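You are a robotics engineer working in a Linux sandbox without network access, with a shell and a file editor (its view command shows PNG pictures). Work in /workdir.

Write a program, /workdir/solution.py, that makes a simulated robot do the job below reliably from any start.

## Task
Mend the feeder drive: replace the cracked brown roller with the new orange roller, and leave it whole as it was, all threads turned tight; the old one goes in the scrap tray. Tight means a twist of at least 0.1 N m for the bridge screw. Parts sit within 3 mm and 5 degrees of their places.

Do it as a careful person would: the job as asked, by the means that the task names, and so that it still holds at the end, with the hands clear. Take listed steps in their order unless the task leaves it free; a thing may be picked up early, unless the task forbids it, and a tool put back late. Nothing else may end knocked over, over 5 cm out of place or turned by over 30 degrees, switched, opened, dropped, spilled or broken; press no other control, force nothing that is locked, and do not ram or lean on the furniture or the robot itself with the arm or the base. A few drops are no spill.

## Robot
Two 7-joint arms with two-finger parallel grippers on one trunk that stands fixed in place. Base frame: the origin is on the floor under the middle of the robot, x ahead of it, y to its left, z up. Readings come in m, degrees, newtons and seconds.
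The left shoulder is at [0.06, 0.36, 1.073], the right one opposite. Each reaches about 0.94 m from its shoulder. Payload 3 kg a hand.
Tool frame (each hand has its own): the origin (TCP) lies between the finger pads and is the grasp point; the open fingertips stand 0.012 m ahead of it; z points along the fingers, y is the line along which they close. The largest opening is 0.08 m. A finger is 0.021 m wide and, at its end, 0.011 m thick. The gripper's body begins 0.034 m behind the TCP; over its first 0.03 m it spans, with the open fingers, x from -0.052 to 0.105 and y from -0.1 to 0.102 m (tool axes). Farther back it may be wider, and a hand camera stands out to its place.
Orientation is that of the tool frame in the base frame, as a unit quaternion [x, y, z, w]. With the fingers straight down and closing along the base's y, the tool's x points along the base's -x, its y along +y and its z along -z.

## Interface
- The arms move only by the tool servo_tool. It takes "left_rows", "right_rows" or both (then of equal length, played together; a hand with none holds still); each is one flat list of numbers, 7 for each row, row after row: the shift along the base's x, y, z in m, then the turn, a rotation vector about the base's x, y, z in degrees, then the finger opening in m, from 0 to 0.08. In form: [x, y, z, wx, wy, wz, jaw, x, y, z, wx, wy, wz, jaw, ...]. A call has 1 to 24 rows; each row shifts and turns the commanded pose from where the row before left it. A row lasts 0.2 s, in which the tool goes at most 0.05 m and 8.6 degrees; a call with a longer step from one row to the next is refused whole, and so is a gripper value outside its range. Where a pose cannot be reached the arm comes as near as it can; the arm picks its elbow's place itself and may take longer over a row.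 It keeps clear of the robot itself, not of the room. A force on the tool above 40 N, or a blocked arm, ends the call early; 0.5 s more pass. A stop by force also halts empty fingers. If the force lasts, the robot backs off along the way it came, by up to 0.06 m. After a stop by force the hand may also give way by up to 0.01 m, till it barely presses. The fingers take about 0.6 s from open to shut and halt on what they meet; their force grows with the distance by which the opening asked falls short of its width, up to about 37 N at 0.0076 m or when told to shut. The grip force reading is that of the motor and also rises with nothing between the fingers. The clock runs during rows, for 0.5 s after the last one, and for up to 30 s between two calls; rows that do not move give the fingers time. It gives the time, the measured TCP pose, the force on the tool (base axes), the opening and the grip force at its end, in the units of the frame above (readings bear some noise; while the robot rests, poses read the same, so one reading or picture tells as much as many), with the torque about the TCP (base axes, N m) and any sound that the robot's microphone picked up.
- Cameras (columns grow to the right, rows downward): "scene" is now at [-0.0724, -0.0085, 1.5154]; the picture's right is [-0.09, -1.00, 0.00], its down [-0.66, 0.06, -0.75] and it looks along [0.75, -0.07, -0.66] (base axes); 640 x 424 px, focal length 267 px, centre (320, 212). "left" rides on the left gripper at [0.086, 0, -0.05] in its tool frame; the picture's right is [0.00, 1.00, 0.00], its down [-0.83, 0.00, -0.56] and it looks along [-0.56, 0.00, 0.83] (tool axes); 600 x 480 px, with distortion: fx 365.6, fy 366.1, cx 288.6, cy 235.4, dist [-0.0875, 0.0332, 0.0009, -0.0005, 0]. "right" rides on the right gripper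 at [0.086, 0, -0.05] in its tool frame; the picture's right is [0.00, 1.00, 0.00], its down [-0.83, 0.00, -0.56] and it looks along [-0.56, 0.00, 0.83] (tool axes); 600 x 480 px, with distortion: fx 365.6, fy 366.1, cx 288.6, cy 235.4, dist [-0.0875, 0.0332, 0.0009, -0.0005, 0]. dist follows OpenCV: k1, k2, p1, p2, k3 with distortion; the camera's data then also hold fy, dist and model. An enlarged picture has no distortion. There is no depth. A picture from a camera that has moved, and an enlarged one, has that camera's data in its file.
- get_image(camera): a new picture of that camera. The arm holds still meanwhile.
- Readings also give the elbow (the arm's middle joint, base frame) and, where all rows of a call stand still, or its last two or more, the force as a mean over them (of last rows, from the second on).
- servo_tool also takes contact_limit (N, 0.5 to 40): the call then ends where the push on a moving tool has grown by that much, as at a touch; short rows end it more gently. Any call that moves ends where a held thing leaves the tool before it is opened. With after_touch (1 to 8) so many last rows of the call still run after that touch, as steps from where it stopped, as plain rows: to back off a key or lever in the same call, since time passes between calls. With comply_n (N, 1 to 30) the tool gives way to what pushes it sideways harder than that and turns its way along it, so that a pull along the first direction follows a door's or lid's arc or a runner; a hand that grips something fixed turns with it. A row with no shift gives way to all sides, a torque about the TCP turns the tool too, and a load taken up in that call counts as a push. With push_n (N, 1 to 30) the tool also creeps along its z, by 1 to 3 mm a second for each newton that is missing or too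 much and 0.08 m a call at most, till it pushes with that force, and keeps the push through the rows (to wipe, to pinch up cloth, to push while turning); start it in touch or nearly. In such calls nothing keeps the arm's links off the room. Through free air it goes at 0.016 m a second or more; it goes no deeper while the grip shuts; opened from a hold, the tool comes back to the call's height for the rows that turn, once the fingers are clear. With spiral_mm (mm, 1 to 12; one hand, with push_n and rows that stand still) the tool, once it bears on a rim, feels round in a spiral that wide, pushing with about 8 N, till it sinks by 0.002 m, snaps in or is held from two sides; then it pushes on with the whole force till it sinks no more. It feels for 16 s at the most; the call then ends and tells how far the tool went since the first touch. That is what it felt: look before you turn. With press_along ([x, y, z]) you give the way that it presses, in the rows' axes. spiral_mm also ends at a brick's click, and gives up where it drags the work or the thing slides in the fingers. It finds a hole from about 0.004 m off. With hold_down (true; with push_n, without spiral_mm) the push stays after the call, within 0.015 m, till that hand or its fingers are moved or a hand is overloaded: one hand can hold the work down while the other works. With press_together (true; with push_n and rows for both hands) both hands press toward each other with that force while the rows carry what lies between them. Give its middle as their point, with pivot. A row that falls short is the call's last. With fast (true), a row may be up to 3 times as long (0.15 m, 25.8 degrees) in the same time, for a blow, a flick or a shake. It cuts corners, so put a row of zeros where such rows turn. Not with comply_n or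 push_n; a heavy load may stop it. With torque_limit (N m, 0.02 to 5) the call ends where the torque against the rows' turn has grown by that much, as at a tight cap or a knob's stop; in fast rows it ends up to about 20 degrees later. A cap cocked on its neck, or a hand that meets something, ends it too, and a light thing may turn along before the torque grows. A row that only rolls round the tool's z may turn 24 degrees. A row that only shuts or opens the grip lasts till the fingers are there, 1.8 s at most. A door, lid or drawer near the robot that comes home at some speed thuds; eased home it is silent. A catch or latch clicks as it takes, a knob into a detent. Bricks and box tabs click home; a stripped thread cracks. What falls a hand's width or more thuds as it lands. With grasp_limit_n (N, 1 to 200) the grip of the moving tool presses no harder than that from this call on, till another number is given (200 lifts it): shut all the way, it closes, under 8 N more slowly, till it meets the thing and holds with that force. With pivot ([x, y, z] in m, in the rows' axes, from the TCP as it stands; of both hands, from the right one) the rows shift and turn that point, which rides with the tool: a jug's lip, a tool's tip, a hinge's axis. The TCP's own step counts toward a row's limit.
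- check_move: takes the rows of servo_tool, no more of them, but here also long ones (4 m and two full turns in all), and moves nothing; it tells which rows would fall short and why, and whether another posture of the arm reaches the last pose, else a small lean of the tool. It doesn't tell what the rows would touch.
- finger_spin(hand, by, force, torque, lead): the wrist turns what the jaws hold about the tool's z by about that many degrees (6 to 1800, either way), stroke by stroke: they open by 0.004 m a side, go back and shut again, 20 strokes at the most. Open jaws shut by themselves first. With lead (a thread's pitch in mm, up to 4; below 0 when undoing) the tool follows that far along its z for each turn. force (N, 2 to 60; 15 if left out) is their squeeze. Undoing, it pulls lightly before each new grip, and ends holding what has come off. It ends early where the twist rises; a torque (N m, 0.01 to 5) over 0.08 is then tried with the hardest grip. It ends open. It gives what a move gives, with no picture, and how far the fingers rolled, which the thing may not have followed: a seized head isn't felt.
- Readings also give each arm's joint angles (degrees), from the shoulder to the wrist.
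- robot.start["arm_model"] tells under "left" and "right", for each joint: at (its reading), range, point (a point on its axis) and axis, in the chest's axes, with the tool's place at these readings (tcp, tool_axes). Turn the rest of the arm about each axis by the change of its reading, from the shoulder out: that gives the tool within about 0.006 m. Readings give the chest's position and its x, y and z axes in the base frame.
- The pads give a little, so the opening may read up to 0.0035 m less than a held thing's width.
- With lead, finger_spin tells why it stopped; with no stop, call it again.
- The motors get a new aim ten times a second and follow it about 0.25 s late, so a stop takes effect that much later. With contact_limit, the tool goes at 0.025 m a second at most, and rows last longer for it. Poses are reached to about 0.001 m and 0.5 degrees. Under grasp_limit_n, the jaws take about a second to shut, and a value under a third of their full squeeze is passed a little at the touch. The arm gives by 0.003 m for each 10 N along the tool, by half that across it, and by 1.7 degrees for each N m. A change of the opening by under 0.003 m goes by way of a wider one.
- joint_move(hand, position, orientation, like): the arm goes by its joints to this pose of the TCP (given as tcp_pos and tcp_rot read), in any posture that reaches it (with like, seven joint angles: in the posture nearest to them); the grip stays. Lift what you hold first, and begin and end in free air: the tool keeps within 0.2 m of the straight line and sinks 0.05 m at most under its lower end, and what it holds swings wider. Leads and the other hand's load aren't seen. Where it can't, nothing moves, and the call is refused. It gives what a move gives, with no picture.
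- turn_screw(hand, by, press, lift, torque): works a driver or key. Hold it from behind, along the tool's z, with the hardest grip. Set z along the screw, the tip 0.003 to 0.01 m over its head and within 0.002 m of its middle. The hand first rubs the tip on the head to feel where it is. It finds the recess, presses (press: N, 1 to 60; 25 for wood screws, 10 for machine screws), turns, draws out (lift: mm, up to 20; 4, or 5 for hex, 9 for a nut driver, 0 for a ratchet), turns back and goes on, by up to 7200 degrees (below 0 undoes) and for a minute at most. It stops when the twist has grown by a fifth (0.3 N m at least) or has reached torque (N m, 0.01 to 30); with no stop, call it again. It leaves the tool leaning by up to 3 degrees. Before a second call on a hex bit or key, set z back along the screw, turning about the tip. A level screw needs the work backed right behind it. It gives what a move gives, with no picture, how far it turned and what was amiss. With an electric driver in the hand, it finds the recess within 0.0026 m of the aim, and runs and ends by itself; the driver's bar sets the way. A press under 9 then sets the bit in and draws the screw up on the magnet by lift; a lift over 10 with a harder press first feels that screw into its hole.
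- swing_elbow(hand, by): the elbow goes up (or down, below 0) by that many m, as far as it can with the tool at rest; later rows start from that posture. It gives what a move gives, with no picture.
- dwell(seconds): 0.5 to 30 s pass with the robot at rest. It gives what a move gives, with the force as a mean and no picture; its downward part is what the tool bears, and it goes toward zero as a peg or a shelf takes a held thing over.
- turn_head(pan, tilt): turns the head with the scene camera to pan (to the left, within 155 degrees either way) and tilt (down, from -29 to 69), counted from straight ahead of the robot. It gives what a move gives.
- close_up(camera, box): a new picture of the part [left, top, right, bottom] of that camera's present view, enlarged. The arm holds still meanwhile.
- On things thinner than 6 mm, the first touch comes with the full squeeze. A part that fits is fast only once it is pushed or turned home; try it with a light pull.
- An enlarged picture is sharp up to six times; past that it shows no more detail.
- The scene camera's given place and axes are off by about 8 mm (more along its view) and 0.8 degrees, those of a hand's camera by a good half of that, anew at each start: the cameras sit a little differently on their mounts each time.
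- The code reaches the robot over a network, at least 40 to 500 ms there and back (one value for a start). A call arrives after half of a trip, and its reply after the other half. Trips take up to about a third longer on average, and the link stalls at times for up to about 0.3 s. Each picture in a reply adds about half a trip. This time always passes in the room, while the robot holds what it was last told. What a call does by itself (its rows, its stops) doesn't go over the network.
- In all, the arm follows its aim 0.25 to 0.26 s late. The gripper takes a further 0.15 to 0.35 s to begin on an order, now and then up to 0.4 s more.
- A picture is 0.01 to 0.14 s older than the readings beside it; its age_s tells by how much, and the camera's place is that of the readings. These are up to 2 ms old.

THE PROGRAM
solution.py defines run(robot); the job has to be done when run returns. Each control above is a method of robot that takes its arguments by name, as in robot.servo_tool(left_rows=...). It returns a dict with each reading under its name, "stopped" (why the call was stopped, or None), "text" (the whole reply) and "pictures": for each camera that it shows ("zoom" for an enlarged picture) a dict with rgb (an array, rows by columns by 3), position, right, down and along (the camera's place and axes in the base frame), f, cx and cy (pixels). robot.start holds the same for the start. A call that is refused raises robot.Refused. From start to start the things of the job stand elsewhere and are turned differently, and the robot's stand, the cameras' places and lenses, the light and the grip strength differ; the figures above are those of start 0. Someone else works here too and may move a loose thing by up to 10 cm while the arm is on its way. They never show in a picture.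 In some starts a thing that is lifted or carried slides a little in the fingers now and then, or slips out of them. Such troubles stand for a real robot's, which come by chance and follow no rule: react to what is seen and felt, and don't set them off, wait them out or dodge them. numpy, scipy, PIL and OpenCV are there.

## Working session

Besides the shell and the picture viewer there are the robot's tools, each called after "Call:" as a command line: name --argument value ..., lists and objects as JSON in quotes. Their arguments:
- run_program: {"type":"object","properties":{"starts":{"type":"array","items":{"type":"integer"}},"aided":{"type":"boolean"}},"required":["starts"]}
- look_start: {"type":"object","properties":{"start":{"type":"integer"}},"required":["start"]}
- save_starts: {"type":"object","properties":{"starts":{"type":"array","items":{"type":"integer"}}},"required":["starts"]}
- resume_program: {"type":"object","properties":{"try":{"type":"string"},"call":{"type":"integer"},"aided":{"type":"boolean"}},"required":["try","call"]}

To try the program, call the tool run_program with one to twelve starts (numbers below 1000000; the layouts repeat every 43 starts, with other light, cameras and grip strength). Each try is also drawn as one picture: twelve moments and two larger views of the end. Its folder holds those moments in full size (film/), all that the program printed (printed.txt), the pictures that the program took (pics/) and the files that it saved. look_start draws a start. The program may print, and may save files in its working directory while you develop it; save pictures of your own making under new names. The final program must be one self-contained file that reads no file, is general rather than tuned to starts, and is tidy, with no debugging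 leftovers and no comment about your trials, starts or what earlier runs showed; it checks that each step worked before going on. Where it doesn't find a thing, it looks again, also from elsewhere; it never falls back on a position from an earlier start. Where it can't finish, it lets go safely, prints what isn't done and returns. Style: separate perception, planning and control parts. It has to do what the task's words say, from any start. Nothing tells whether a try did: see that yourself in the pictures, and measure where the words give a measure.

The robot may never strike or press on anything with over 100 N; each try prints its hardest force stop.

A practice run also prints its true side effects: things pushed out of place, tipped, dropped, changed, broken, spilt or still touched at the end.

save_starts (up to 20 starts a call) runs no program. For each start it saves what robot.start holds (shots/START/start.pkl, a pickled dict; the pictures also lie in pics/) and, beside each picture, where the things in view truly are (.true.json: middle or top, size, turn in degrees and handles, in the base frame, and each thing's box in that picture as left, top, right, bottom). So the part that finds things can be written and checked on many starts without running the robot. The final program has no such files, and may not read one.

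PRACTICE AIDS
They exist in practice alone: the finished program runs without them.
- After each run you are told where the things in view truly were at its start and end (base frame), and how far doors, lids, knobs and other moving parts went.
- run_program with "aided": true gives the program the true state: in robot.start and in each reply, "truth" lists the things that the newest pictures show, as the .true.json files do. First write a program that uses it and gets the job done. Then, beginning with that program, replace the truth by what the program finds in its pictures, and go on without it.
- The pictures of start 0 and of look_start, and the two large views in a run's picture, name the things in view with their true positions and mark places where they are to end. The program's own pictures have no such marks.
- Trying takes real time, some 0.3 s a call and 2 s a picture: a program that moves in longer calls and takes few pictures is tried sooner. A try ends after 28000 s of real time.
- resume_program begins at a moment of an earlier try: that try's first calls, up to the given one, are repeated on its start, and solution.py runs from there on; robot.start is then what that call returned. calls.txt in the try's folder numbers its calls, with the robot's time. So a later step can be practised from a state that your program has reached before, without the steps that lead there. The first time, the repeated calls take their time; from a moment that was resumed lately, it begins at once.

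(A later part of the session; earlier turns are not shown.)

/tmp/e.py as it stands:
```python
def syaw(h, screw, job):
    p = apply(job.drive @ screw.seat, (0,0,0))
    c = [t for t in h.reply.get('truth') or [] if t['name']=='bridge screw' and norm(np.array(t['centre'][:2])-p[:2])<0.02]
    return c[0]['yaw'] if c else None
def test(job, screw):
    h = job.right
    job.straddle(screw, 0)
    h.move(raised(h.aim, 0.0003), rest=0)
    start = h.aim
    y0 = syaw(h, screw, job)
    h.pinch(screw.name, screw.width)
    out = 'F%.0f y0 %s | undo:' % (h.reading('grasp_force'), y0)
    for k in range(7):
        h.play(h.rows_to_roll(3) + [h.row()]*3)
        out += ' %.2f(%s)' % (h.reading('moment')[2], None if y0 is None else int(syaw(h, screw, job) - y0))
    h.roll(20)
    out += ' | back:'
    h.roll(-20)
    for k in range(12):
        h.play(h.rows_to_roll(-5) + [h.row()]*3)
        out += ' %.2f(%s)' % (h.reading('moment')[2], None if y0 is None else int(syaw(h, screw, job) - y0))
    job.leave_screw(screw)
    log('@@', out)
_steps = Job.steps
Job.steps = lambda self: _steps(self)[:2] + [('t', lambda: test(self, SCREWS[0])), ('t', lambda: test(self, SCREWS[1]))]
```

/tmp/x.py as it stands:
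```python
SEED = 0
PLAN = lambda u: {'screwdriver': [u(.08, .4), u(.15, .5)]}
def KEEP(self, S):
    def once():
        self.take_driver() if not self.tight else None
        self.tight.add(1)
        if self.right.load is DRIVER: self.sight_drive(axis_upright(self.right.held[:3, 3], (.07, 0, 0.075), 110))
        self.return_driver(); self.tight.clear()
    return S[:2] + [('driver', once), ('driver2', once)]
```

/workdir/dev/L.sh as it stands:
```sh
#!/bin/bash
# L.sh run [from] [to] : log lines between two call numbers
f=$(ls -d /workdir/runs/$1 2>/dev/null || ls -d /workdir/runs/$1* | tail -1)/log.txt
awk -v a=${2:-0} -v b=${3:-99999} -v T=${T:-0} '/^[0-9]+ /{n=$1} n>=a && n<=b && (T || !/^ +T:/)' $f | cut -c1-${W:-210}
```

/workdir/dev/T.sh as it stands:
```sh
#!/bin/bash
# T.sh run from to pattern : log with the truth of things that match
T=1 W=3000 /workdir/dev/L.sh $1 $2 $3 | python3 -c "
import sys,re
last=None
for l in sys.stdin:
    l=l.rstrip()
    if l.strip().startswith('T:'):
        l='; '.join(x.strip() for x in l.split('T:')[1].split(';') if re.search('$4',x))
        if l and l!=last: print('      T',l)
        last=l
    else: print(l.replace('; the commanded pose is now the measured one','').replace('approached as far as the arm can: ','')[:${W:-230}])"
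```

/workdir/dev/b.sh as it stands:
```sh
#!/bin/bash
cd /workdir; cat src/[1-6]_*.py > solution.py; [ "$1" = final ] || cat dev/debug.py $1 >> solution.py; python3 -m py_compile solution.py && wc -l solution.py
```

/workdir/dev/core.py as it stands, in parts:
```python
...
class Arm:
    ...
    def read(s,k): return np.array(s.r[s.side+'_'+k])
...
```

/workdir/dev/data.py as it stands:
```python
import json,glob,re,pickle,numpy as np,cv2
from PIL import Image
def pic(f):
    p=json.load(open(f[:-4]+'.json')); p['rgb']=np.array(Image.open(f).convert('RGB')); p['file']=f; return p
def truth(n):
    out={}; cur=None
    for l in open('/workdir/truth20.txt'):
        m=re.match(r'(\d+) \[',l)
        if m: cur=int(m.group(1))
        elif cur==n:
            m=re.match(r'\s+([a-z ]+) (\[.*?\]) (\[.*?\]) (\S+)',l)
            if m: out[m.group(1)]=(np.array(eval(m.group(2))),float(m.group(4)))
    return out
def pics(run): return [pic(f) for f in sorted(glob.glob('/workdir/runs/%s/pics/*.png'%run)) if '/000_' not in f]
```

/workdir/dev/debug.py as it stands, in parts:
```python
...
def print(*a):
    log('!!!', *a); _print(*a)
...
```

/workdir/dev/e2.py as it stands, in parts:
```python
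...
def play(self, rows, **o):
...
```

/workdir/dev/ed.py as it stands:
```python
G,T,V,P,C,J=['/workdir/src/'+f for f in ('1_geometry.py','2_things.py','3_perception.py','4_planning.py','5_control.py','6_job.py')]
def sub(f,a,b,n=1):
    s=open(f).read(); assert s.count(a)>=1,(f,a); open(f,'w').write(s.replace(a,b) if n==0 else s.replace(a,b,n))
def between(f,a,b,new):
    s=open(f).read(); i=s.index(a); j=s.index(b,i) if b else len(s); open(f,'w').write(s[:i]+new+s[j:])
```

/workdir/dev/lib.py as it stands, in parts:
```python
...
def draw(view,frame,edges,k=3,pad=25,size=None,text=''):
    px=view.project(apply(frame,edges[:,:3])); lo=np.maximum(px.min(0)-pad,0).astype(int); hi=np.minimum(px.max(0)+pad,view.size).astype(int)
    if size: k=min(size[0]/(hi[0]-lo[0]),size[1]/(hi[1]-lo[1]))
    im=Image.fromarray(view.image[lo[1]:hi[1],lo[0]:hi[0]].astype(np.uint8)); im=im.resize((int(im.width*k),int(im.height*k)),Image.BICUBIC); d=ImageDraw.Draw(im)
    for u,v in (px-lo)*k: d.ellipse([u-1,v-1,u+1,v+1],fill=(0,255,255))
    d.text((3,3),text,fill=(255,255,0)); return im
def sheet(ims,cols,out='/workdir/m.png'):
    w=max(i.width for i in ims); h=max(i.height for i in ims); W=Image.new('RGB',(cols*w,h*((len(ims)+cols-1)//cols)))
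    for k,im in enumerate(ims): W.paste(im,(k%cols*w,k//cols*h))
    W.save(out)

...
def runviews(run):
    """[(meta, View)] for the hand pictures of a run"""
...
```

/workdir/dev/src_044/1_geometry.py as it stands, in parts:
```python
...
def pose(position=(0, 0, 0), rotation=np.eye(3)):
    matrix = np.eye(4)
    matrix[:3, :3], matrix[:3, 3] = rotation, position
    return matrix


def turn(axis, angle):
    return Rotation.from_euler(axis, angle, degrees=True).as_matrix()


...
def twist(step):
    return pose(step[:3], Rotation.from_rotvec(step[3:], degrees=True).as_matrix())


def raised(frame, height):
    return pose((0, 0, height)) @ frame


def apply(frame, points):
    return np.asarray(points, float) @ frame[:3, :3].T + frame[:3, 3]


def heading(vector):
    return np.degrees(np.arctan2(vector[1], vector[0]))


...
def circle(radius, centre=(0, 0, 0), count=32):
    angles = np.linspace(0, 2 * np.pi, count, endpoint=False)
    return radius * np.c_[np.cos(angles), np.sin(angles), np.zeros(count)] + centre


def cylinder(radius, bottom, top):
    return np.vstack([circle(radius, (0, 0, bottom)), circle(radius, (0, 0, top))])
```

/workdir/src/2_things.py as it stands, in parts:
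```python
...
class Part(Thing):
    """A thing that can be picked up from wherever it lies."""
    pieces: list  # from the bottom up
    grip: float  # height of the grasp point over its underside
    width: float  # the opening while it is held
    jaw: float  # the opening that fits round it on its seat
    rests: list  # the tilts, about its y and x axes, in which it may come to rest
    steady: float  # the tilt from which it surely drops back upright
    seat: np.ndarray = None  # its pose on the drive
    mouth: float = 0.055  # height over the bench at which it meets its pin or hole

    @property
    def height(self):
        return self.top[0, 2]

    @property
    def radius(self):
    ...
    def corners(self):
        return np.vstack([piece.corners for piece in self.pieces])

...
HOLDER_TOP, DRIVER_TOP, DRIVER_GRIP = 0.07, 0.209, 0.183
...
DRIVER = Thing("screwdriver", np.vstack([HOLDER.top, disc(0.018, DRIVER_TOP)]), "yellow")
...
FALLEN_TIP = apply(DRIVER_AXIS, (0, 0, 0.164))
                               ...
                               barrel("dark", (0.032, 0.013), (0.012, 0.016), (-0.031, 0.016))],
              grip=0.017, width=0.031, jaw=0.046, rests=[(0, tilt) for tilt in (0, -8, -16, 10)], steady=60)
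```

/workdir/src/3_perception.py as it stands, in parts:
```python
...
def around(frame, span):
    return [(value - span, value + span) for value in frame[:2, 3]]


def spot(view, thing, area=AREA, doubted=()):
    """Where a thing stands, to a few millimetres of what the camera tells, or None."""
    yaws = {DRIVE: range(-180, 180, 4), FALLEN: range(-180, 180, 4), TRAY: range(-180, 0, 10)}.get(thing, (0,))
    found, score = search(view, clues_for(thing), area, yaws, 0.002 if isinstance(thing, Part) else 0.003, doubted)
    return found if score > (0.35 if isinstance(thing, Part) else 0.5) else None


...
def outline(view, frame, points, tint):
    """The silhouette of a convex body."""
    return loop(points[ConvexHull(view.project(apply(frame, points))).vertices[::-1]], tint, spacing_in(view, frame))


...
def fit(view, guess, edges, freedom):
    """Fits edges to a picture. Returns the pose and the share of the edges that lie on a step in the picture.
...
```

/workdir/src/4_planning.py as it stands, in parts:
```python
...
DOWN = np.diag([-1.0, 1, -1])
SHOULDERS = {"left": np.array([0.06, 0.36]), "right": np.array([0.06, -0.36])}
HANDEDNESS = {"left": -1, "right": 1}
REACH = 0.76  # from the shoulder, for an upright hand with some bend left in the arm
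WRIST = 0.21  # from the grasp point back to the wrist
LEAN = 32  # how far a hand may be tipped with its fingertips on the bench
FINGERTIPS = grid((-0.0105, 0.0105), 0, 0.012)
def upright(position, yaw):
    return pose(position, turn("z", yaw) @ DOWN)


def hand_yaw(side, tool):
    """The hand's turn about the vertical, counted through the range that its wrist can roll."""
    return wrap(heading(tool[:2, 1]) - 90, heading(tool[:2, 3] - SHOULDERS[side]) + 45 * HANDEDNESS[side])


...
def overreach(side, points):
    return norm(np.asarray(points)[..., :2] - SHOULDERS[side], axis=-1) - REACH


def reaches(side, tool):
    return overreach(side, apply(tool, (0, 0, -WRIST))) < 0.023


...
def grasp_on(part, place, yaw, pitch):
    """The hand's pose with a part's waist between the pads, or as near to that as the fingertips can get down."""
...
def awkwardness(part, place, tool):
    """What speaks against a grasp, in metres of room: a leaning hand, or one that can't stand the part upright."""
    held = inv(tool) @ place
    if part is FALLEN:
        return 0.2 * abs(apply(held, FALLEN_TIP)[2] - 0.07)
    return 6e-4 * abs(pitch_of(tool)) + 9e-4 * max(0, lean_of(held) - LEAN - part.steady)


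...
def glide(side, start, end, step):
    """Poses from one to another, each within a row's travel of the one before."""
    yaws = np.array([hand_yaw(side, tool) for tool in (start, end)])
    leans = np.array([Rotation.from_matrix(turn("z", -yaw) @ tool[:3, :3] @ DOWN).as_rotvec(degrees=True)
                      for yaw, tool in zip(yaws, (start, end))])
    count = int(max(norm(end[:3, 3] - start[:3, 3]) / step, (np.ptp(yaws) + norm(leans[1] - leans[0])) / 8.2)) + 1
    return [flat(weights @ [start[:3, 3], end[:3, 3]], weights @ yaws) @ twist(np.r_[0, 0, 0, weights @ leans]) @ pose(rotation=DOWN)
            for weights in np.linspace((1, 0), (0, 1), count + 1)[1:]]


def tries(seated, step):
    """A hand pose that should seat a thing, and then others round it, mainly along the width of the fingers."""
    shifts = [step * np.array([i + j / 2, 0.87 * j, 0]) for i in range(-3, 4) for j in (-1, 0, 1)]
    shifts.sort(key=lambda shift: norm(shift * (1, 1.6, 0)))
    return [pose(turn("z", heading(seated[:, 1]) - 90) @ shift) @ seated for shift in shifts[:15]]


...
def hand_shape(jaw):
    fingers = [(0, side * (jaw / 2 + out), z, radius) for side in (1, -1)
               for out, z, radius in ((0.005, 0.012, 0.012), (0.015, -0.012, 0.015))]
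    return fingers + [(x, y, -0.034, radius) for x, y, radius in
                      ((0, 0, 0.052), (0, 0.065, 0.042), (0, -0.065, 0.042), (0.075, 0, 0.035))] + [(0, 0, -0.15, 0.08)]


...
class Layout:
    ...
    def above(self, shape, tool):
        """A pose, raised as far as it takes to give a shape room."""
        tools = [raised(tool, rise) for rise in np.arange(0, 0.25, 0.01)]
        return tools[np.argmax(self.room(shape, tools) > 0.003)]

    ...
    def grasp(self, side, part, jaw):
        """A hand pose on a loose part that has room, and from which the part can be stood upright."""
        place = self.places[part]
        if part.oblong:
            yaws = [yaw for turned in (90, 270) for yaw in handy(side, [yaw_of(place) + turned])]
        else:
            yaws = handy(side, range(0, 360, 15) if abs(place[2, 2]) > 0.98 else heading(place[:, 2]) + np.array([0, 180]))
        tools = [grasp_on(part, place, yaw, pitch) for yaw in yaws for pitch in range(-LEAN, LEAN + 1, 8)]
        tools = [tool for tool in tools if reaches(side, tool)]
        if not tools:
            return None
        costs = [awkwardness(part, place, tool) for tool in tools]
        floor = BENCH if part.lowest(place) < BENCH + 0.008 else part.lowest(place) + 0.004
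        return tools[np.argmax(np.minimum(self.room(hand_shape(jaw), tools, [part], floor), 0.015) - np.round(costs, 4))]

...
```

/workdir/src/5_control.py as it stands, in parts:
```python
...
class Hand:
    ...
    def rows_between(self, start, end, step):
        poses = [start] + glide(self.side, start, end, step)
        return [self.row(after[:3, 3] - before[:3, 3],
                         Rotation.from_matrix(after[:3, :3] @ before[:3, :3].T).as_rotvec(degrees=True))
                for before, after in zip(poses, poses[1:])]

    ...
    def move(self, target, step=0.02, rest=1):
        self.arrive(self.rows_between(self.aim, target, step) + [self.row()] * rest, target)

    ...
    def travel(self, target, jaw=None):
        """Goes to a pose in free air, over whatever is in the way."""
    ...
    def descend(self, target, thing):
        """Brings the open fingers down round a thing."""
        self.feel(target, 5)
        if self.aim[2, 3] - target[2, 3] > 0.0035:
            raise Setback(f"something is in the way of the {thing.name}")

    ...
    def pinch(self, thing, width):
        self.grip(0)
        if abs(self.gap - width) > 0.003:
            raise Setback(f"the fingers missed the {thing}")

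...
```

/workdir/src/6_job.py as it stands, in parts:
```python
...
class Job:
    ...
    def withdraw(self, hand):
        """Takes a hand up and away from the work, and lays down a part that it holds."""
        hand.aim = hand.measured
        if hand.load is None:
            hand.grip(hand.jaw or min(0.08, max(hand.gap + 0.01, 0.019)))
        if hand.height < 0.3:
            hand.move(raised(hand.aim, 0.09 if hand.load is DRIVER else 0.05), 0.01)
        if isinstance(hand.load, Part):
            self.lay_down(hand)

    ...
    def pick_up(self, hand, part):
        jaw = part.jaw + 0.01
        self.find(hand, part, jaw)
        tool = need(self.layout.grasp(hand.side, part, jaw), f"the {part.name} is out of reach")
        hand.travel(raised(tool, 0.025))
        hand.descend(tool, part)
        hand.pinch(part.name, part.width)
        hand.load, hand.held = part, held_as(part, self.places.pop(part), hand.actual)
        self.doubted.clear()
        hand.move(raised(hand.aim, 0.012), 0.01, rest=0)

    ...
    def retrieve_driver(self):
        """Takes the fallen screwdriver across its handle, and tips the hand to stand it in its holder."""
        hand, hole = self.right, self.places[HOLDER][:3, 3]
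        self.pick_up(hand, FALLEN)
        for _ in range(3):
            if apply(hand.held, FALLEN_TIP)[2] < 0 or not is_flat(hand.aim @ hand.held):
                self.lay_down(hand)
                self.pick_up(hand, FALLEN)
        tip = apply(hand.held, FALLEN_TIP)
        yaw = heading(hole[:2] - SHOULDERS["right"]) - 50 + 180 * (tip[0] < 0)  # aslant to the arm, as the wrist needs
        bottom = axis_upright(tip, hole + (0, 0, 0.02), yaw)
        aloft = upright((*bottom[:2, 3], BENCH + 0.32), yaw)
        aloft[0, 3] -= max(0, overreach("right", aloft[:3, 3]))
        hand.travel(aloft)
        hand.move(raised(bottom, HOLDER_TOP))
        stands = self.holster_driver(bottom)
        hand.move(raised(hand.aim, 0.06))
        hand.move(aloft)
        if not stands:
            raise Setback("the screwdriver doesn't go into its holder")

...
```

```bash
cd /workdir; grep -n "WRIST\|overreach\|reaches(" src/*.py | cut -c1-170; cat > /tmp/p.py <<'E'
exec(open('dev/ed.py').read())
sub(P,'''SHOULDERS = {"left": np.array([0.06, 0.36]), "right": np.array([0.06, -0.36])}''','''SHOULDERS = {"left": np.array([0.06, 0.36, 1.073]), "right": np.array([0.06, -0.36, 1.073])}''')
sub(P,'''WRIST = 0.21  # from the grasp point back to the wrist
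''','''ARM, WRIST, WRIST_OFFSET = 0.702, 0.207, 0.088  # shoulder to wrist; from there along and across the hand's axis
''')
sub(P,'''heading(tool[:2, 3] - SHOULDERS[side])''','''heading(tool[:3, 3] - SHOULDERS[side])''')
sub(P,'''np.asarray(points)[..., :2] - SHOULDERS[side], axis=-1)''','''(points - SHOULDERS[side])[..., :2], axis=-1)''')
sub(P,'''    return overreach(side, apply(tool, (0, 0, -WRIST))) < 0.023
''','''    shoulder = (SHOULDERS[side] - tool[:3, 3]) @ tool[:3, :3]
    return np.hypot(norm(shoulder[:2]) - WRIST_OFFSET, shoulder[2] + WRIST) < ARM
''')
between(P,'''    leans = np.array([Rotation.from_matrix(turn("z", -yaw)''','''def tries''','''    tilts = np.array([Rotation.from_matrix(tool[:3, :3] @ DOWN @ turn("z", -yaw)).as_rotvec(degrees=True)
                      for yaw, tool in zip(yaws, (start, end))])
    steps = np.c_[[start[:3, 3], end[:3, 3]], tilts]
    count = int(max(norm(end[:3, 3] - start[:3, 3]) / step, (np.ptp(yaws) + norm(tilts[1] - tilts[0])) / 8.2)) + 1
    return [twist(weights @ steps) @ upright((0, 0, 0), weights @ yaws)
            for weights in np.linspace((1, 0), (0, 1), count + 1)[1:]]


''')
sub(J,'heading(hole[:2] - SHOULDERS["right"])','heading(hole - SHOULDERS["right"])')
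sub(T,'''    seat: np.ndarray = None''','''    slides: tuple = (0,)  # how far along its y axis it may be gripped from its middle
    seat: np.ndarray = None''')
sub(T,'grip=0.017, width=0.031, jaw=0.046,','grip=0.017, width=0.0305, jaw=0.04, slides=(0, 0.02, -0.02, 0.04),\n             ')
sub(P,'''        tools = [grasp_on(part, place, yaw, pitch) for yaw in yaws for pitch in range(-LEAN, LEAN + 1, 8)]''','''        tools = [grasp_on(part, place @ pose((0, slide, 0)), yaw, pitch)
                 for slide, yaw, pitch in product(part.slides, yaws, range(-LEAN, LEAN + 1, 8))]''')
sub(P,'''        return 0.2 * abs(apply(held, FALLEN_TIP)[2] - 0.07)''','''        return 0.03 * abs(held[2, 1] - 0.4) + 0.1 * norm(apply(held, part.waist))''')
sub(C,'if abs(self.gap - width) > 0.003:','if abs(self.gap - width) > max(0.003, 0.15 * width):')
sub(J,'''        hand.travel(raised(tool, 0.025))
        hand.descend(tool, part)
''','''        hand.travel(self.layout.above(hand_shape(jaw), raised(tool, 0.025)))
        hand.descend(tool, part)
''')
sub(J,'''            hand.move(raised(hand.aim, 0.09 if hand.load is DRIVER else 0.05), 0.01)''','''            hand.play(hand.rows_between(hand.aim, raised(hand.aim, 0.09 if hand.load is DRIVER else 0.05), 0.01))''')
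E
python3 /tmp/p.py; grep -n "overreach(" src/6_job.py | cut -c1-150; cat dev/e2.py /tmp/x.py > /tmp/e.py; dev/b.sh /tmp/e.py
```

```text
src/4_planning.py:9:WRIST = 0.21  # from the grasp point back to the wrist
src/4_planning.py:28:def overreach(side, points):
src/4_planning.py:32:def reaches(side, tool):
src/4_planning.py:33:    return overreach(side, apply(tool, (0, 0, -WRIST))) < 0.023
src/4_planning.py:43:    return [tool for tool in tools if reaches(side, tool)]
src/4_planning.py:214:        tools = [tool for tool in tools if reaches(side, tool)]
src/4_planning.py:224:        points = points[overreach(side, points) < 0]
src/4_planning.py:230:        fits = (room > 0.004) & [reaches(side, tool) for tool in tools]
src/4_planning.py:234:        stretch = np.maximum(0, overreach(side, points) + WRIST * abs(tool[2, 0]))
src/4_planning.py:243:        spare = -overreach("right", screws[..., 0]).max(axis=1) + 0.015
src/6_job.py:278:            tool[0, 3] -= max(0, overreach(hand.side, tool[:3, 3]))
src/6_job.py:344:            beyond = overreach("left", points) - 0.06
src/6_job.py:523:        aloft[0, 3] -= max(0, overreach("right", aloft[:3, 3]))
278:            tool[0, 3] -= max(0, overreach(hand.side, tool[:3, 3]))
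344:            beyond = overreach("left", points) - 0.06
523:        aloft[0, 3] -= max(0, overreach("right", aloft[:3, 3]))
1788 solution.py
```

```bash
cd /workdir; cat > /tmp/p.py <<'E'
exec(open('dev/ed.py').read())
sub(P,'''        return 0.03 * abs(held[2, 1] - 0.4) + 0.1 * norm(apply(held, part.waist))''','''        into_palm = max(0, -0.031 - apply(held, part.corners[part.corners[:, 1] < 0.06])[:, 2].min())
        return 0.03 * abs(held[2, 1] - 0.4) + 0.1 * norm(apply(held, part.waist)) + 5 * into_palm''')
E
python3 /tmp/p.py;  dev/b.sh /tmp/e.py
```

```text
1789 solution.py
```

Call:
run_program --starts '[2,8,5,7]' --aided true

```text
start 2: the program ran to its end; ended at 594 s after 259 calls; force stops 0; side effects: none; picture: runs/051_start2/film.png
truly, at the start (base frame, m): feeder drive base middle [0.716, 0.037, 0.767], turned -83.0 degrees; tape sprocket middle [0.713, 0.059, 0.772], turned -83.0 degrees; new orange roller middle [0.629, -0.269, 0.749], turned 97.0 degrees; brass spacer middle [0.719, 0.014, 0.781], turned -83.0 degrees; steel bridge middle [0.716, 0.037, 0.797], turned -83.0 degrees; bridge screw middle [0.707, 0.106, 0.789], turned -83.0 degrees; bridge screw middle [0.725, -0.033, 0.789], turned -83.0 degrees; cracked brown roller middle [0.719, 0.014, 0.768], turned -83.0 degrees; scrap top [0.8, 0.25, 0.744], turned -90.0 degrees; cross screwdriver middle [0.782, -0.306, 0.846], turned -107.0 degrees; scrap tray middle [0.8, 0.25, 0.755], turned -90.0 degrees
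truly, at the end (base frame, m): feeder drive base middle [0.677, 0.026, 0.767], turned -83.0 degrees; tape sprocket middle [0.674, 0.048, 0.772], turned -83.0 degrees; new orange roller middle [0.629, -0.269, 0.749], turned 97.0 degrees; steel bridge middle [0.677, 0.026, 0.797], turned -83.0 degrees; bridge screw middle [0.669, 0.095, 0.789], turned -83.0 degrees; bridge screw middle [0.686, -0.044, 0.789], turned -83.0 degrees; cracked brown roller middle [0.68, 0.003, 0.768], turned -83.0 degrees; scrap top [0.8, 0.25, 0.744], turned -90.0 degrees; cross screwdriver middle [0.78, -0.297, 0.846], turned 164.0 degrees
dropped screwdriver 40
Trying to driver: the screwdriver slipped (emulated)
Trying to driver: the screwdriver doesn't go into its holder
Trying to driver: the screwdriver doesn't go into its holder
Trying to driver: can't find the fallen screwdriver
Trying to driver: can't find the fallen screwdriver
Not done: driver; driver2

start 8: the program ran to its end; ended at 729 s after 180 calls; force stops 0; side effects: none; picture: runs/051_start8/film.png
truly, at the start (base frame, m): feeder drive base middle [0.768, 0.011, 0.767], turned -93.0 degrees; tape sprocket middle [0.769, 0.034, 0.772], turned -93.0 degrees; new orange roller middle [0.687, -0.245, 0.749], turned -51.0 degrees; brass spacer middle [0.767, -0.011, 0.781], turned -93.0 degrees; steel bridge middle [0.768, 0.011, 0.797], turned -93.0 degrees; bridge screw middle [0.772, 0.081, 0.789], turned -93.0 degrees; bridge screw middle [0.764, -0.059, 0.789], turned -93.0 degrees; cracked brown roller middle [0.767, -0.011, 0.768], turned -93.0 degrees; scrap top [0.85, 0.3, 0.744], turned -90.0 degrees; cross screwdriver middle [0.832, -0.255, 0.846], turned -107.0 degrees;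 scrap tray middle [0.85, 0.3, 0.755], turned -90.0 degrees
truly, at the end (base frame, m): feeder drive base middle [0.698, -0.027, 0.767], turned -93.0 degrees; tape sprocket middle [0.699, -0.005, 0.772], turned -94.0 degrees; new orange roller middle [0.687, -0.245, 0.749], turned -51.0 degrees; brass spacer middle [0.696, -0.05, 0.781], turned -93.0 degrees; steel bridge middle [0.697, -0.027, 0.797], turned -93.0 degrees; bridge screw middle [0.702, 0.043, 0.789], turned -93.0 degrees; bridge screw middle [0.693, -0.097, 0.789], turned -93.0 degrees; cracked brown roller middle [0.696, -0.05, 0.768], turned -93.0 degrees; scrap top [0.85, 0.3, 0.744], turned -90.0 degrees
dropped screwdriver 40
Trying to driver: the screwdriver slipped (emulated)
Trying to driver: can't find the fallen screwdriver
Trying to driver: can't find the fallen screwdriver
Trying to driver: can't find the fallen screwdriver
Trying to driver: can't find the fallen screwdriver
Not done: driver; driver2

start 5: the program ran to its end; ended at 681 s after 329 calls; force stops 1, the hardest at 46 N; side effects: none; picture: runs/051_start5/film.png
truly, at the start (base frame, m): feeder drive base middle [0.647, 0.029, 0.767], turned -78.0 degrees; tape sprocket middle [0.642, 0.051, 0.772], turned -78.0 degrees; new orange roller middle [0.718, -0.181, 0.749], turned -25.0 degrees; brass spacer middle [0.651, 0.007, 0.781], turned -78.0 degrees; steel bridge middle [0.647, 0.029, 0.797], turned -78.0 degrees; bridge screw middle [0.632, 0.097, 0.789], turned -78.0 degrees; bridge screw middle [0.661, -0.04, 0.789], turned -78.0 degrees; cracked brown roller middle [0.651, 0.007, 0.768], turned -78.0 degrees; scrap top [0.8, 0.25, 0.744], turned -90.0 degrees; scrap tray middle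 [0.8, 0.25, 0.755], turned -90.0 degrees; cross screwdriver middle [0.782, -0.306, 0.846], turned -107.0 degrees
truly, at the end (base frame, m): feeder drive base middle [0.647, 0.029, 0.767], turned -78.0 degrees; tape sprocket middle [0.642, 0.051, 0.772], turned -78.0 degrees; new orange roller middle [0.718, -0.181, 0.749], turned -25.0 degrees; steel bridge middle [0.647, 0.029, 0.797], turned -78.0 degrees; bridge screw middle [0.632, 0.097, 0.789], turned -78.0 degrees; bridge screw middle [0.661, -0.04, 0.789], turned -78.0 degrees; cracked brown roller middle [0.651, 0.007, 0.768], turned -78.0 degrees; scrap top [0.8, 0.25, 0.744], turned -90.0 degrees; cross screwdriver middle [0.778, -0.308, 0.846], turned 8.0 degrees
dropped screwdriver 24
Trying to driver: the screwdriver slipped (emulated)
Trying to driver: the screwdriver doesn't go into its holder
dropped screwdriver 126
Trying to driver: the screwdriver slipped (emulated)
Trying to driver: the screwdriver doesn't go into its holder
Trying to driver2: the screwdriver doesn't go into its holder
Trying to driver2: the right hand was stopped on its way
The feeder drive is mended.

start 7: the program ran to its end; ended at 245 s after 83 calls; force stops 0; side effects: none; picture: runs/051_start7/film.png
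truly, at the start (base frame, m): feeder drive base middle [0.677, -0.026, 0.767], turned -68.0 degrees; tape sprocket middle [0.668, -0.005, 0.772], turned -68.0 degrees; new orange roller middle [0.685, -0.271, 0.749], turned -131.0 degrees; brass spacer middle [0.685, -0.047, 0.781], turned -68.0 degrees; steel bridge middle [0.677, -0.026, 0.797], turned -68.0 degrees; bridge screw middle [0.651, 0.039, 0.789], turned -68.0 degrees; bridge screw middle [0.703, -0.091, 0.789], turned -68.0 degrees; cracked brown roller middle [0.685, -0.047, 0.768], turned -68.0 degrees; scrap top [0.8, 0.25, 0.744], turned -90.0 degrees; cross screwdriver middle [0.782, -0.306, 0.846], turned -107.0 degrees; scrap tray middle [0.8, 0.25, 0.755], turned -90.0 degrees
truly, at the end (base frame, m): feeder drive base middle [0.677, -0.026, 0.767], turned -68.0 degrees; tape sprocket middle [0.668, -0.005, 0.772], turned -68.0 degrees; new orange roller middle [0.685, -0.271, 0.749], turned -131.0 degrees; brass spacer middle [0.685, -0.047, 0.781], turned -68.0 degrees; steel bridge middle [0.677, -0.026, 0.797], turned -68.0 degrees; bridge screw middle [0.651, 0.039, 0.789], turned -68.0 degrees; bridge screw middle [0.703, -0.091, 0.789], turned -68.0 degrees; cracked brown roller middle [0.685, -0.047, 0.768], turned -68.0 degrees; scrap top [0.8, 0.25, 0.744], turned -90.0 degrees
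dropped screwdriver 26
Trying to driver: the screwdriver slipped (emulated)
Trying to driver: the fingers missed the fallen screwdriver
Trying to driver: the fingers missed the fallen screwdriver
Trying to driver: the fingers missed the fallen screwdriver
Trying to driver: the fingers missed the fallen screwdriver
Not done: driver; driver2
```

```bash
cd /workdir; W=150 dev/L.sh 051_start2 51 75 | grep -v "^      \(search\|fit\)" | cut -d' ' -f1,3-; echo; W=150 dev/L.sh 051_start7 34 44 | grep -v "^      \(fit\|search\)"| cut -d' ' -f1,3-;  W=150 dev/L.sh 051_start8 44 58 | grep -v "^      \(fit\)"| cut -d' ' -f1,3-; dev/T.sh 051_start2 50 100 screwdc | head -8
```

```text
51 right pick_up.find.measure
52 retrieve_driver.pick_up.travel t113 [ 759.3 -133.7  791.2] y57/16.1 F [0.8, 0.2, 0.5] Mz -0.01 g 0.0503 
53 retrieve_driver.pick_up.feel t115 [ 759.  -132.6  756.6] y57/16.1 F [-0.2, 0.3, 0.1] Mz 0.02 g 0.0503 
54 retrieve_driver.pick_up.grip t117 [ 759.  -132.7  756.3] y57/15.8 F [0.5, -0.2, 0.0] Mz 0.01 g 0.0265 
55 retrieve_driver.pick_up.move t118 [ 759.9 -135.3  769.6] y57/15.7 F [0.3, 0.0, -2.0] Mz 0.0 g 0.0265 
56 retrieve_driver.lay_down.travel t124 [ 739.8 -163.4  768.9] y147/15.6 F [0.8, 0.3, -0.7] Mz -0.02 g 0.0265 
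57 retrieve_driver.lay_down.travel t125 [ 740.3 -161.9  780.5] y147/15.6 F [0.0, 0.3, -1.0] Mz 0.02 g 0.0265 
58 retrieve_driver.lay_down.feel t128 [ 741.4 -162.2  756.4] y147/15.6 F [0.2, 0.0, 0.4] Mz 0.03 g 0.0265 stopped in row 8 (right hand): touch
59 retrieve_driver.lay_down.grip t129 [ 741.4 -162.2  756.3] y147/15.6 F [1.3, -0.8, -0.1] Mz -0.01 g 0.0403 
60 retrieve_driver.lay_down.move t130 [ 740.3 -162.2  796.4] y147/15.6 F [-0.7, 0.1, -0.2] Mz -0.01 g 0.0403 
61 pick_up.find.travel t136 [ 724.  -153.1  906.7] y8/8.7 F [0.2, -0.9, 0.1] Mz -0.04 g 0.0503 
62 pick_up.find.travel t138 [ 719.4 -149.9  906.3] y-33/16.2 F [0.3, 0.8, 0.1] Mz -0.02 g 0.0503 
63 right pick_up.find.measure
64 retrieve_driver.pick_up.travel t140 [ 717.8 -147.   792.3] y-33/16.0 F [0.2, 0.2, -0.8] Mz 0.0 g 0.0503 
65 retrieve_driver.pick_up.feel t143 [ 718.6 -146.4  756.1] y-33/16.0 F [1.0, 0.3, 0.1] Mz -0.01 g 0.0503 
66 retrieve_driver.pick_up.grip t145 [ 718.6 -146.4  756.2] y-33/16.0 F [-0.1, -0.1, 0.4] Mz -0.01 g 0.0321 
67 retrieve_driver.pick_up.move t146 [ 718.1 -147.2  769.7] y-33/15.9 F [0.3, 0.2, -0.3] Mz -0.03 g 0.0321 
68 sight_driver.retrieve_driver.travel t151 [ 765.  -260.7  846.8] y90/4.7 F [0.1, 0.3, -0.9] Mz 0.0 g 0.0321 
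69 sight_driver.retrieve_driver.travel t156 [ 780.6 -302.9 1060.8] y134/0.2 F [0.5, 0.5, -0.7] Mz -0.04 g 0.0321 
70 sight_driver.retrieve_driver.move t159 [ 781.8 -301.3  975.9] y135/69.9 F [-0.5, -0.5, -0.5] Mz 0.01 g 0.0319 
71 retrieve_driver.holster_driver.move t160 [ 781.8 -301.4  976. ] y135/69.9 F [0.4, -0.1, -0.3] Mz 0.01 g 0.0319 
72 retrieve_driver.holster_driver.feel t162 [ 782.1 -301.7  954.1] y135/69.9 F [0.4, -0.1, 0.7] Mz 0.0 g 0.0319 stopped in row 8 (right hand): touch
73 retrieve_driver.holster_driver.feel t164 [ 782.4 -304.   976.2] y135/69.9 F [-0.5, -0.1, -0.4] Mz -0.01 g 0.0319 
74 retrieve_driver.holster_driver.move t165 [ 782.9 -303.5  975.4] y135/69.9 F [-0.4, 0.9, -1.7] Mz -0.03 g 0.0319 
75 retrieve_driver.holster_driver.feel t167 [ 784.7 -304.1  953.9] y135/69.8 F [0.4, 0.2, 0.8] Mz 0.03 g 0.0319 stopped in row 8 (right hand): touch

34 pick_up.find.travel t89 [ 879.  -358.8  939.1] y166/21.0 F [0.3, -0.3, -0.4] Mz -0.04 g 0.0496 
35 pick_up.find.travel t92 [ 903.2 -368.6  906.3] y186/23.7 F [0.0, -0.1, 0.0] Mz 0.01 g 0.0496 
36 right pick_up.find.measure
     locate fallen screwdriver (array([ 953.9, -362.1,  756.7]), 'y96/0 q0.33')
37 pick_up.find.travel t100 [ 908.8 -365.6  907.3] y186/32.2 F [-0.8, 0.3, -0.2] Mz 0.03 g 0.0496 
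38 right pick_up.find.measure
     locate fallen screwdriver (array([ 952.8, -361.3,  756.7]), 'y96/0 q0.35')
39 retrieve_driver.pick_up.travel t108 [ 910.1 -366.8  791.7] y186/32.0 F [1.3, 0.5, 1.1] Mz 0.0 g 0.0496 
40 retrieve_driver.pick_up.feel t111 [ 909.9 -365.2  756.3] y186/32.0 F [-0.6, -0.1, -0.2] Mz -0.01 g 0.0496 
41 retrieve_driver.pick_up.grip t113 [ 910.  -365.4  756.6] y186/32.0 F [-0.3, 0.2, 0.5] Mz 0.0 g 0.0241 
!!! to driver: the fingers missed the fallen screwdriver
42 recover.withdraw.grip t114 [ 451.2  448.8 1078.9] y-0/0.1 F [0.0, 0.2, -0.1] Mz 0.01 g 0.0801 
43 recover.withdraw.grip t116 [ 910.  -365.4  756.6] y186/32.0 F [-0.4, 0.5, -0.5] Mz 0.0 g 0.0341 
44 recover.withdraw t118 [ 909.8 -366.4  805.1] y186/32.0 F [-0.1, 0.3, -0.2] Mz 0.03 g 0.0341 
44 return_driver.sight_driver.travel t108 [ 832.7 -253.5  984.5] y15/0.1 F [0.1, -0.2, -0.2] Mz 0.01 g 0.0601 
45 right return_driver.sight_driver
     search yellow [ 838. -223.  740.] y0 q0.33
46 find.leads.travel t111 [ 749.6 -252.7  939.4] y-0/0.4 F [-0.4, -0.5, -0.2] Mz 0.0 g 0.0801 
47 right pick_up.find.leads
     search yellow [ 936. -155.  740.] y96 q1.22
48 pick_up.find.travel t118 [ 872.5 -174.8  939.8] y161/27.2 F [0.2, -0.2, -1.0] Mz 0.01 g 0.0502 
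49 pick_up.find.travel t120 [ 893.5 -160.6  907.4] y186/32.2 F [0.5, 0.6, -0.3] Mz 0.02 g 0.0502 
50 right pick_up.find.measure
     search yellow [ 942. -151.  740.] y96 q1.25
     locate fallen screwdriver (array([ 942.1, -153.9,  751.2]), 'y102/54 q0.45')
     search yellow [ 952. -167.  740.] y88 q0.81
51 find.leads.travel t134 [ 820.3 -333.7  941.2] y90/0.3 F [-0.9, 0.3, 0.4] Mz -0.04 g 0.0801 
52 right pick_up.find.leads
     search yellow [ 932. -175.  740.] y-60 q0.31
     search yellow [ 932. -175.  740.] y-60 q0.31
53 leads.overviews.travel t139 [ 452.3  449.5 1081. ] y0/0.1 F [0.4, 0.1, -0.7] Mz -0.01 g 0.0797 
54 leads.overviews.travel t144 [ 448.  -450.1 1075.2] y0/0.2 F [0.2, -0.2, -1.2] Mz -0.03 g 0.0801 
55 scene find.leads.overviews
     search yellow [ 924. -139.  740.] y96 q0.77
56 pick_up.find.travel t152 [ 755.9 -236.6  938.7] y133/22.3 F [0.2, -0.7, 0.2] Mz 0.04 g 0.05 
57 pick_up.find.travel t156 [ 879.1 -146.4  905.8] y186/31.8 F [-0.3, -1.1, 0.2] Mz -0.03 g 0.05 
58 right pick_up.find.measure
     search yellow [ 940. -151.  740.] y96 q1.22
     locate fallen screwdriver (array([ 941.7, -157.2,  756.7]), 'y93/0 q0.39')
     search yellow [ 946. -137.  740.] y100 q0.75
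50 r pick_up.find.travel t110 [ 759.2 -133.   906.6] y57/16.3 F [0.7, -0.3, -0.5] Mz -0.01 g 0.0503
51 get_image right pick_up.find.measure
      T screwdc [751, -146, 755] -122.0/0
      fit fit_part [781.4 -97.7 751.2] y-0.2/0.0 q0.57 d [-0.2  0.8 -0. ]
      fit fit_part [781.4 -97.7 751.2] y-0.2/0.0 q0.55 d [-0. -0. -0.]
52 r retrieve_driver.pick_up.travel t113 [ 759.3 -133.7  791.2] y57/16.1 F [0.8, 0.2, 0.5] Mz -0.01 g 0.0503
53 r retrieve_driver.pick_up.feel t115 [ 759.  -132.6  756.6] y57/16.1 F [-0.2, 0.3, 0.1] Mz 0.02 g 0.0503
54 r retrieve_driver.pick_up.grip t117 [ 759.  -132.7  756.3] y57/15.8 F [0.5, -0.2, 0.0] Mz 0.01 g 0.0265
```

```bash
cd /workdir; W=150 dev/L.sh 051_start2 190 215 | grep -A4 "get_image\|!!!\|holster_driver.grip" | cut -d' ' -f1,3- | head -40; python3 - <<'E'
exec(open('dev/lib.py').read())
import inspect
print(inspect.getsource(runviews) if False else '')
E
grep -n "^def \|^THINGS" dev/lib.py; grep -h "fit fit_cap" runs/04[4-9]*/log.txt runs/039*/log.txt runs/051*/log.txt | grep -o "q[0-9.]*" | sort | uniq -c | tr '\n' ' '
```

```text
190 right return_driver.sight_driver
     search yellow [ 740. -342.  740.] y0 q0.00
191 pick_up.find.travel t381 [ 721.1 -427.7  906.8] y105/24.4 F [0.0, 0.1, 0.7] Mz 0.0 g 0.0496 
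192 right pick_up.find.measure
     fit fit_part [ 718.8 -428.8  750.5] y-1.5/0.0 q0.57 d [-1.2 -3.8 -0. ]
     fit fit_part [ 718.8 -428.9  750.5] y-1.5/0.0 q0.58 d [ 0.  -0.1 -0. ]
193 retrieve_driver.pick_up.travel t384 [ 718.8 -429.2  792.6] y103/23.8 F [0.2, -1.0, 0.1] Mz -0.01 g 0.0496 
194 retrieve_driver.pick_up.feel t386 [ 720.6 -429.6  756.8] y103/23.8 F [-0.6, 0.7, 0.2] Mz 0.03 g 0.0496 
--
208 retrieve_driver.holster_driver.grip t415 [ 776.7 -299.   926.4] y135/62.9 F [0.5, -1.1, 0.3] Mz 0.0 g 0.0594 
209 retrieve_driver.holster_driver.move t416 [ 738.4 -262.7  952. ] y135/63.0 F [-0.1, -0.5, -0.5] Mz 0.01 g 0.0594 
210 sight_driver.retrieve_driver.move t418 [ 738.  -261.8 1012.7] y135/62.8 F [1.0, 0.3, 0.5] Mz -0.01 g 0.0594 
211 sight_driver.retrieve_driver.move t420 [ 779.2 -302.7 1059.8] y134/0.3 F [0.6, 0.3, -0.1] Mz 0.03 g 0.0594 
212 return_driver.sight_driver.travel t425 [ 780.8 -302.7  982.8] y15/0.3 F [0.4, -0.1, -0.7] Mz -0.02 g 0.0594 
213 right return_driver.sight_driver
     search yellow [ 794. -300.  740.] y0 q1.29
     fit fit_cap [ 792.4 -296.6  740. ] y0.0/0.0 q0.12 d [-2.   3.6 -0. ]
214 find.leads.travel t428 [ 698.8 -303.4  940.2] y-0/0.3 F [0.1, -0.3, 0.2] Mz 0.01 g 0.0796 
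215 right pick_up.find.leads
     search yellow [ 865. -319.  740.] y-64 q0.30
     search yellow [ 865. -319.  740.] y-64 q0.30

6:def draw(view,frame,edges,k=3,pad=25,size=None,text=''):
12:def sheet(ims,cols,out='/workdir/m.png'):
18:def handview(p,gap=.08):
22:def runviews(run):
33:THINGS={t.name:t for t in list(globals().values()) if isinstance(t,Thing)}; THINGS['screw']=SCREWS[0]; THINGS['screw2']=SCREWS[1]
34:def layout_of(run,which=-1):
44:def topmap(L,text='',k=2):
      1 q0.12       1 q0.15       1 q0.17       3 q0.23       6 q0.25       2 q0.26       9 q0.27       3 q0.28       9 q0.29       3 q0.30       1 q0.31       2 q0.32       1 q0.36 
```

```bash
cd /workdir; sed -n 1,33p dev/lib.py; cat > dev/t30.py <<'E'
exec(open('dev/lib.py').read())
import sys,glob
ims=[]
for run in ['051_start2','051_start5','046_start0','046_start3','039_start12','039_start15','039_start16','039_start18']:
    for n,m,view in runviews(run):
        if m['who'].endswith('sight_driver') or m['who'].endswith('take_driver'):
            g=spot(view,DRIVER,around(m['aim'],0.04))
            if g is None: continue
            cap = np.vstack([cylinder(0.0148, 0.183, 0.203), circle(0.011, (0, 0, DRIVER_TOP))])
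            e=outline(view,g,cap,'yellow')
            f,q=fit(view,g,e,(0.006, 0.006, 1e-5, 1e-3, 1e-3, 1e-3))
            ims.append(draw(view,f,e,size=300,text='%s %d q%.2f'%(run[2:],n,q)))
sheet(ims[:18],6)
E
python3 dev/t30.py
```

```text
import sys,glob; sys.path.insert(0,'/workdir/dev')
import data, pickle
from PIL import Image,ImageDraw
for f in sorted(glob.glob('/workdir/src/[1-6]_*.py')): exec(compile(open(f).read(),f,'exec'))
np.set_printoptions(precision=4,suppress=True,linewidth=170)
def draw(view,frame,edges,k=3,pad=25,size=None,text=''):
    px=view.project(apply(frame,edges[:,:3])); lo=np.maximum(px.min(0)-pad,0).astype(int); hi=np.minimum(px.max(0)+pad,view.size).astype(int)
    if size: k=min(size[0]/(hi[0]-lo[0]),size[1]/(hi[1]-lo[1]))
    im=Image.fromarray(view.image[lo[1]:hi[1],lo[0]:hi[0]].astype(np.uint8)); im=im.resize((int(im.width*k),int(im.height*k)),Image.BICUBIC); d=ImageDraw.Draw(im)
    for u,v in (px-lo)*k: d.ellipse([u-1,v-1,u+1,v+1],fill=(0,255,255))
    d.text((3,3),text,fill=(255,255,0)); return im
def sheet(ims,cols,out='/workdir/m.png'):
    w=max(i.width for i in ims); h=max(i.height for i in ims); W=Image.new('RGB',(cols*w,h*((len(ims)+cols-1)//cols)))
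    for k,im in enumerate(ims): W.paste(im,(k%cols*w,k//cols*h))
    W.save(out)

MOUNT=pose([.086,0,-.05],Rotation.from_matrix(np.array([[0,1,0],[-.8272,0,-.5619],[-.5619,0,.8272]]).T).as_matrix())
def handview(p,gap=.08):
    v=View(p)
    if '_right' in p['file'] or '_left' in p['file']: v.mask_fingers(v.frame@inv(MOUNT),gap)
    return v
def runviews(run):
    """[(meta, View)] for the hand pictures of a run"""
    import json
    meta=pickle.load(open(f'/workdir/runs/{run}/meta.pkl','rb'))
    files=[f for f in sorted(glob.glob(f'/workdir/runs/{run}/pics/*.png')) if '/000_' not in f and ('_right' in f or '_left' in f or ('_zoom' in f and data.pic(f)['position'][2]<1.35))]
    out=[]
    for (n,m),f in zip(sorted(meta.items()),files):
        aim=pose((m['aim'][:3,3]),m['measured'][:3,:3]); v=View(data.pic(f),aim@m['mount']); v.file=f
        if '_zoom' not in f: v.mask_fingers(aim,m['gap'])
        m['n']=n; m['aim']=aim; out.append((m,v))
    return out
THINGS={t.name:t for t in list(globals().values()) if isinstance(t,Thing)}; THINGS['screw']=SCREWS[0]; THINGS['screw2']=SCREWS[1]Traceback (most recent call last):
  File "/workdir/dev/t30.py", line 5, in <module>
    for n,m,view in runviews(run):
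        ^^^^^^^^
ValueError: not enough values to unpack (expected 3, got 2)
```

```bash
cd /workdir; sed -i 's/for n,m,view in runviews(run):/for m,view in runviews(run):/; s/size=300/size=(260,260)/; s/run\[2:\],n,q/run[2:],m["n"],q/' dev/t30.py; python3 dev/t30.py
```

```text
(no output)
```

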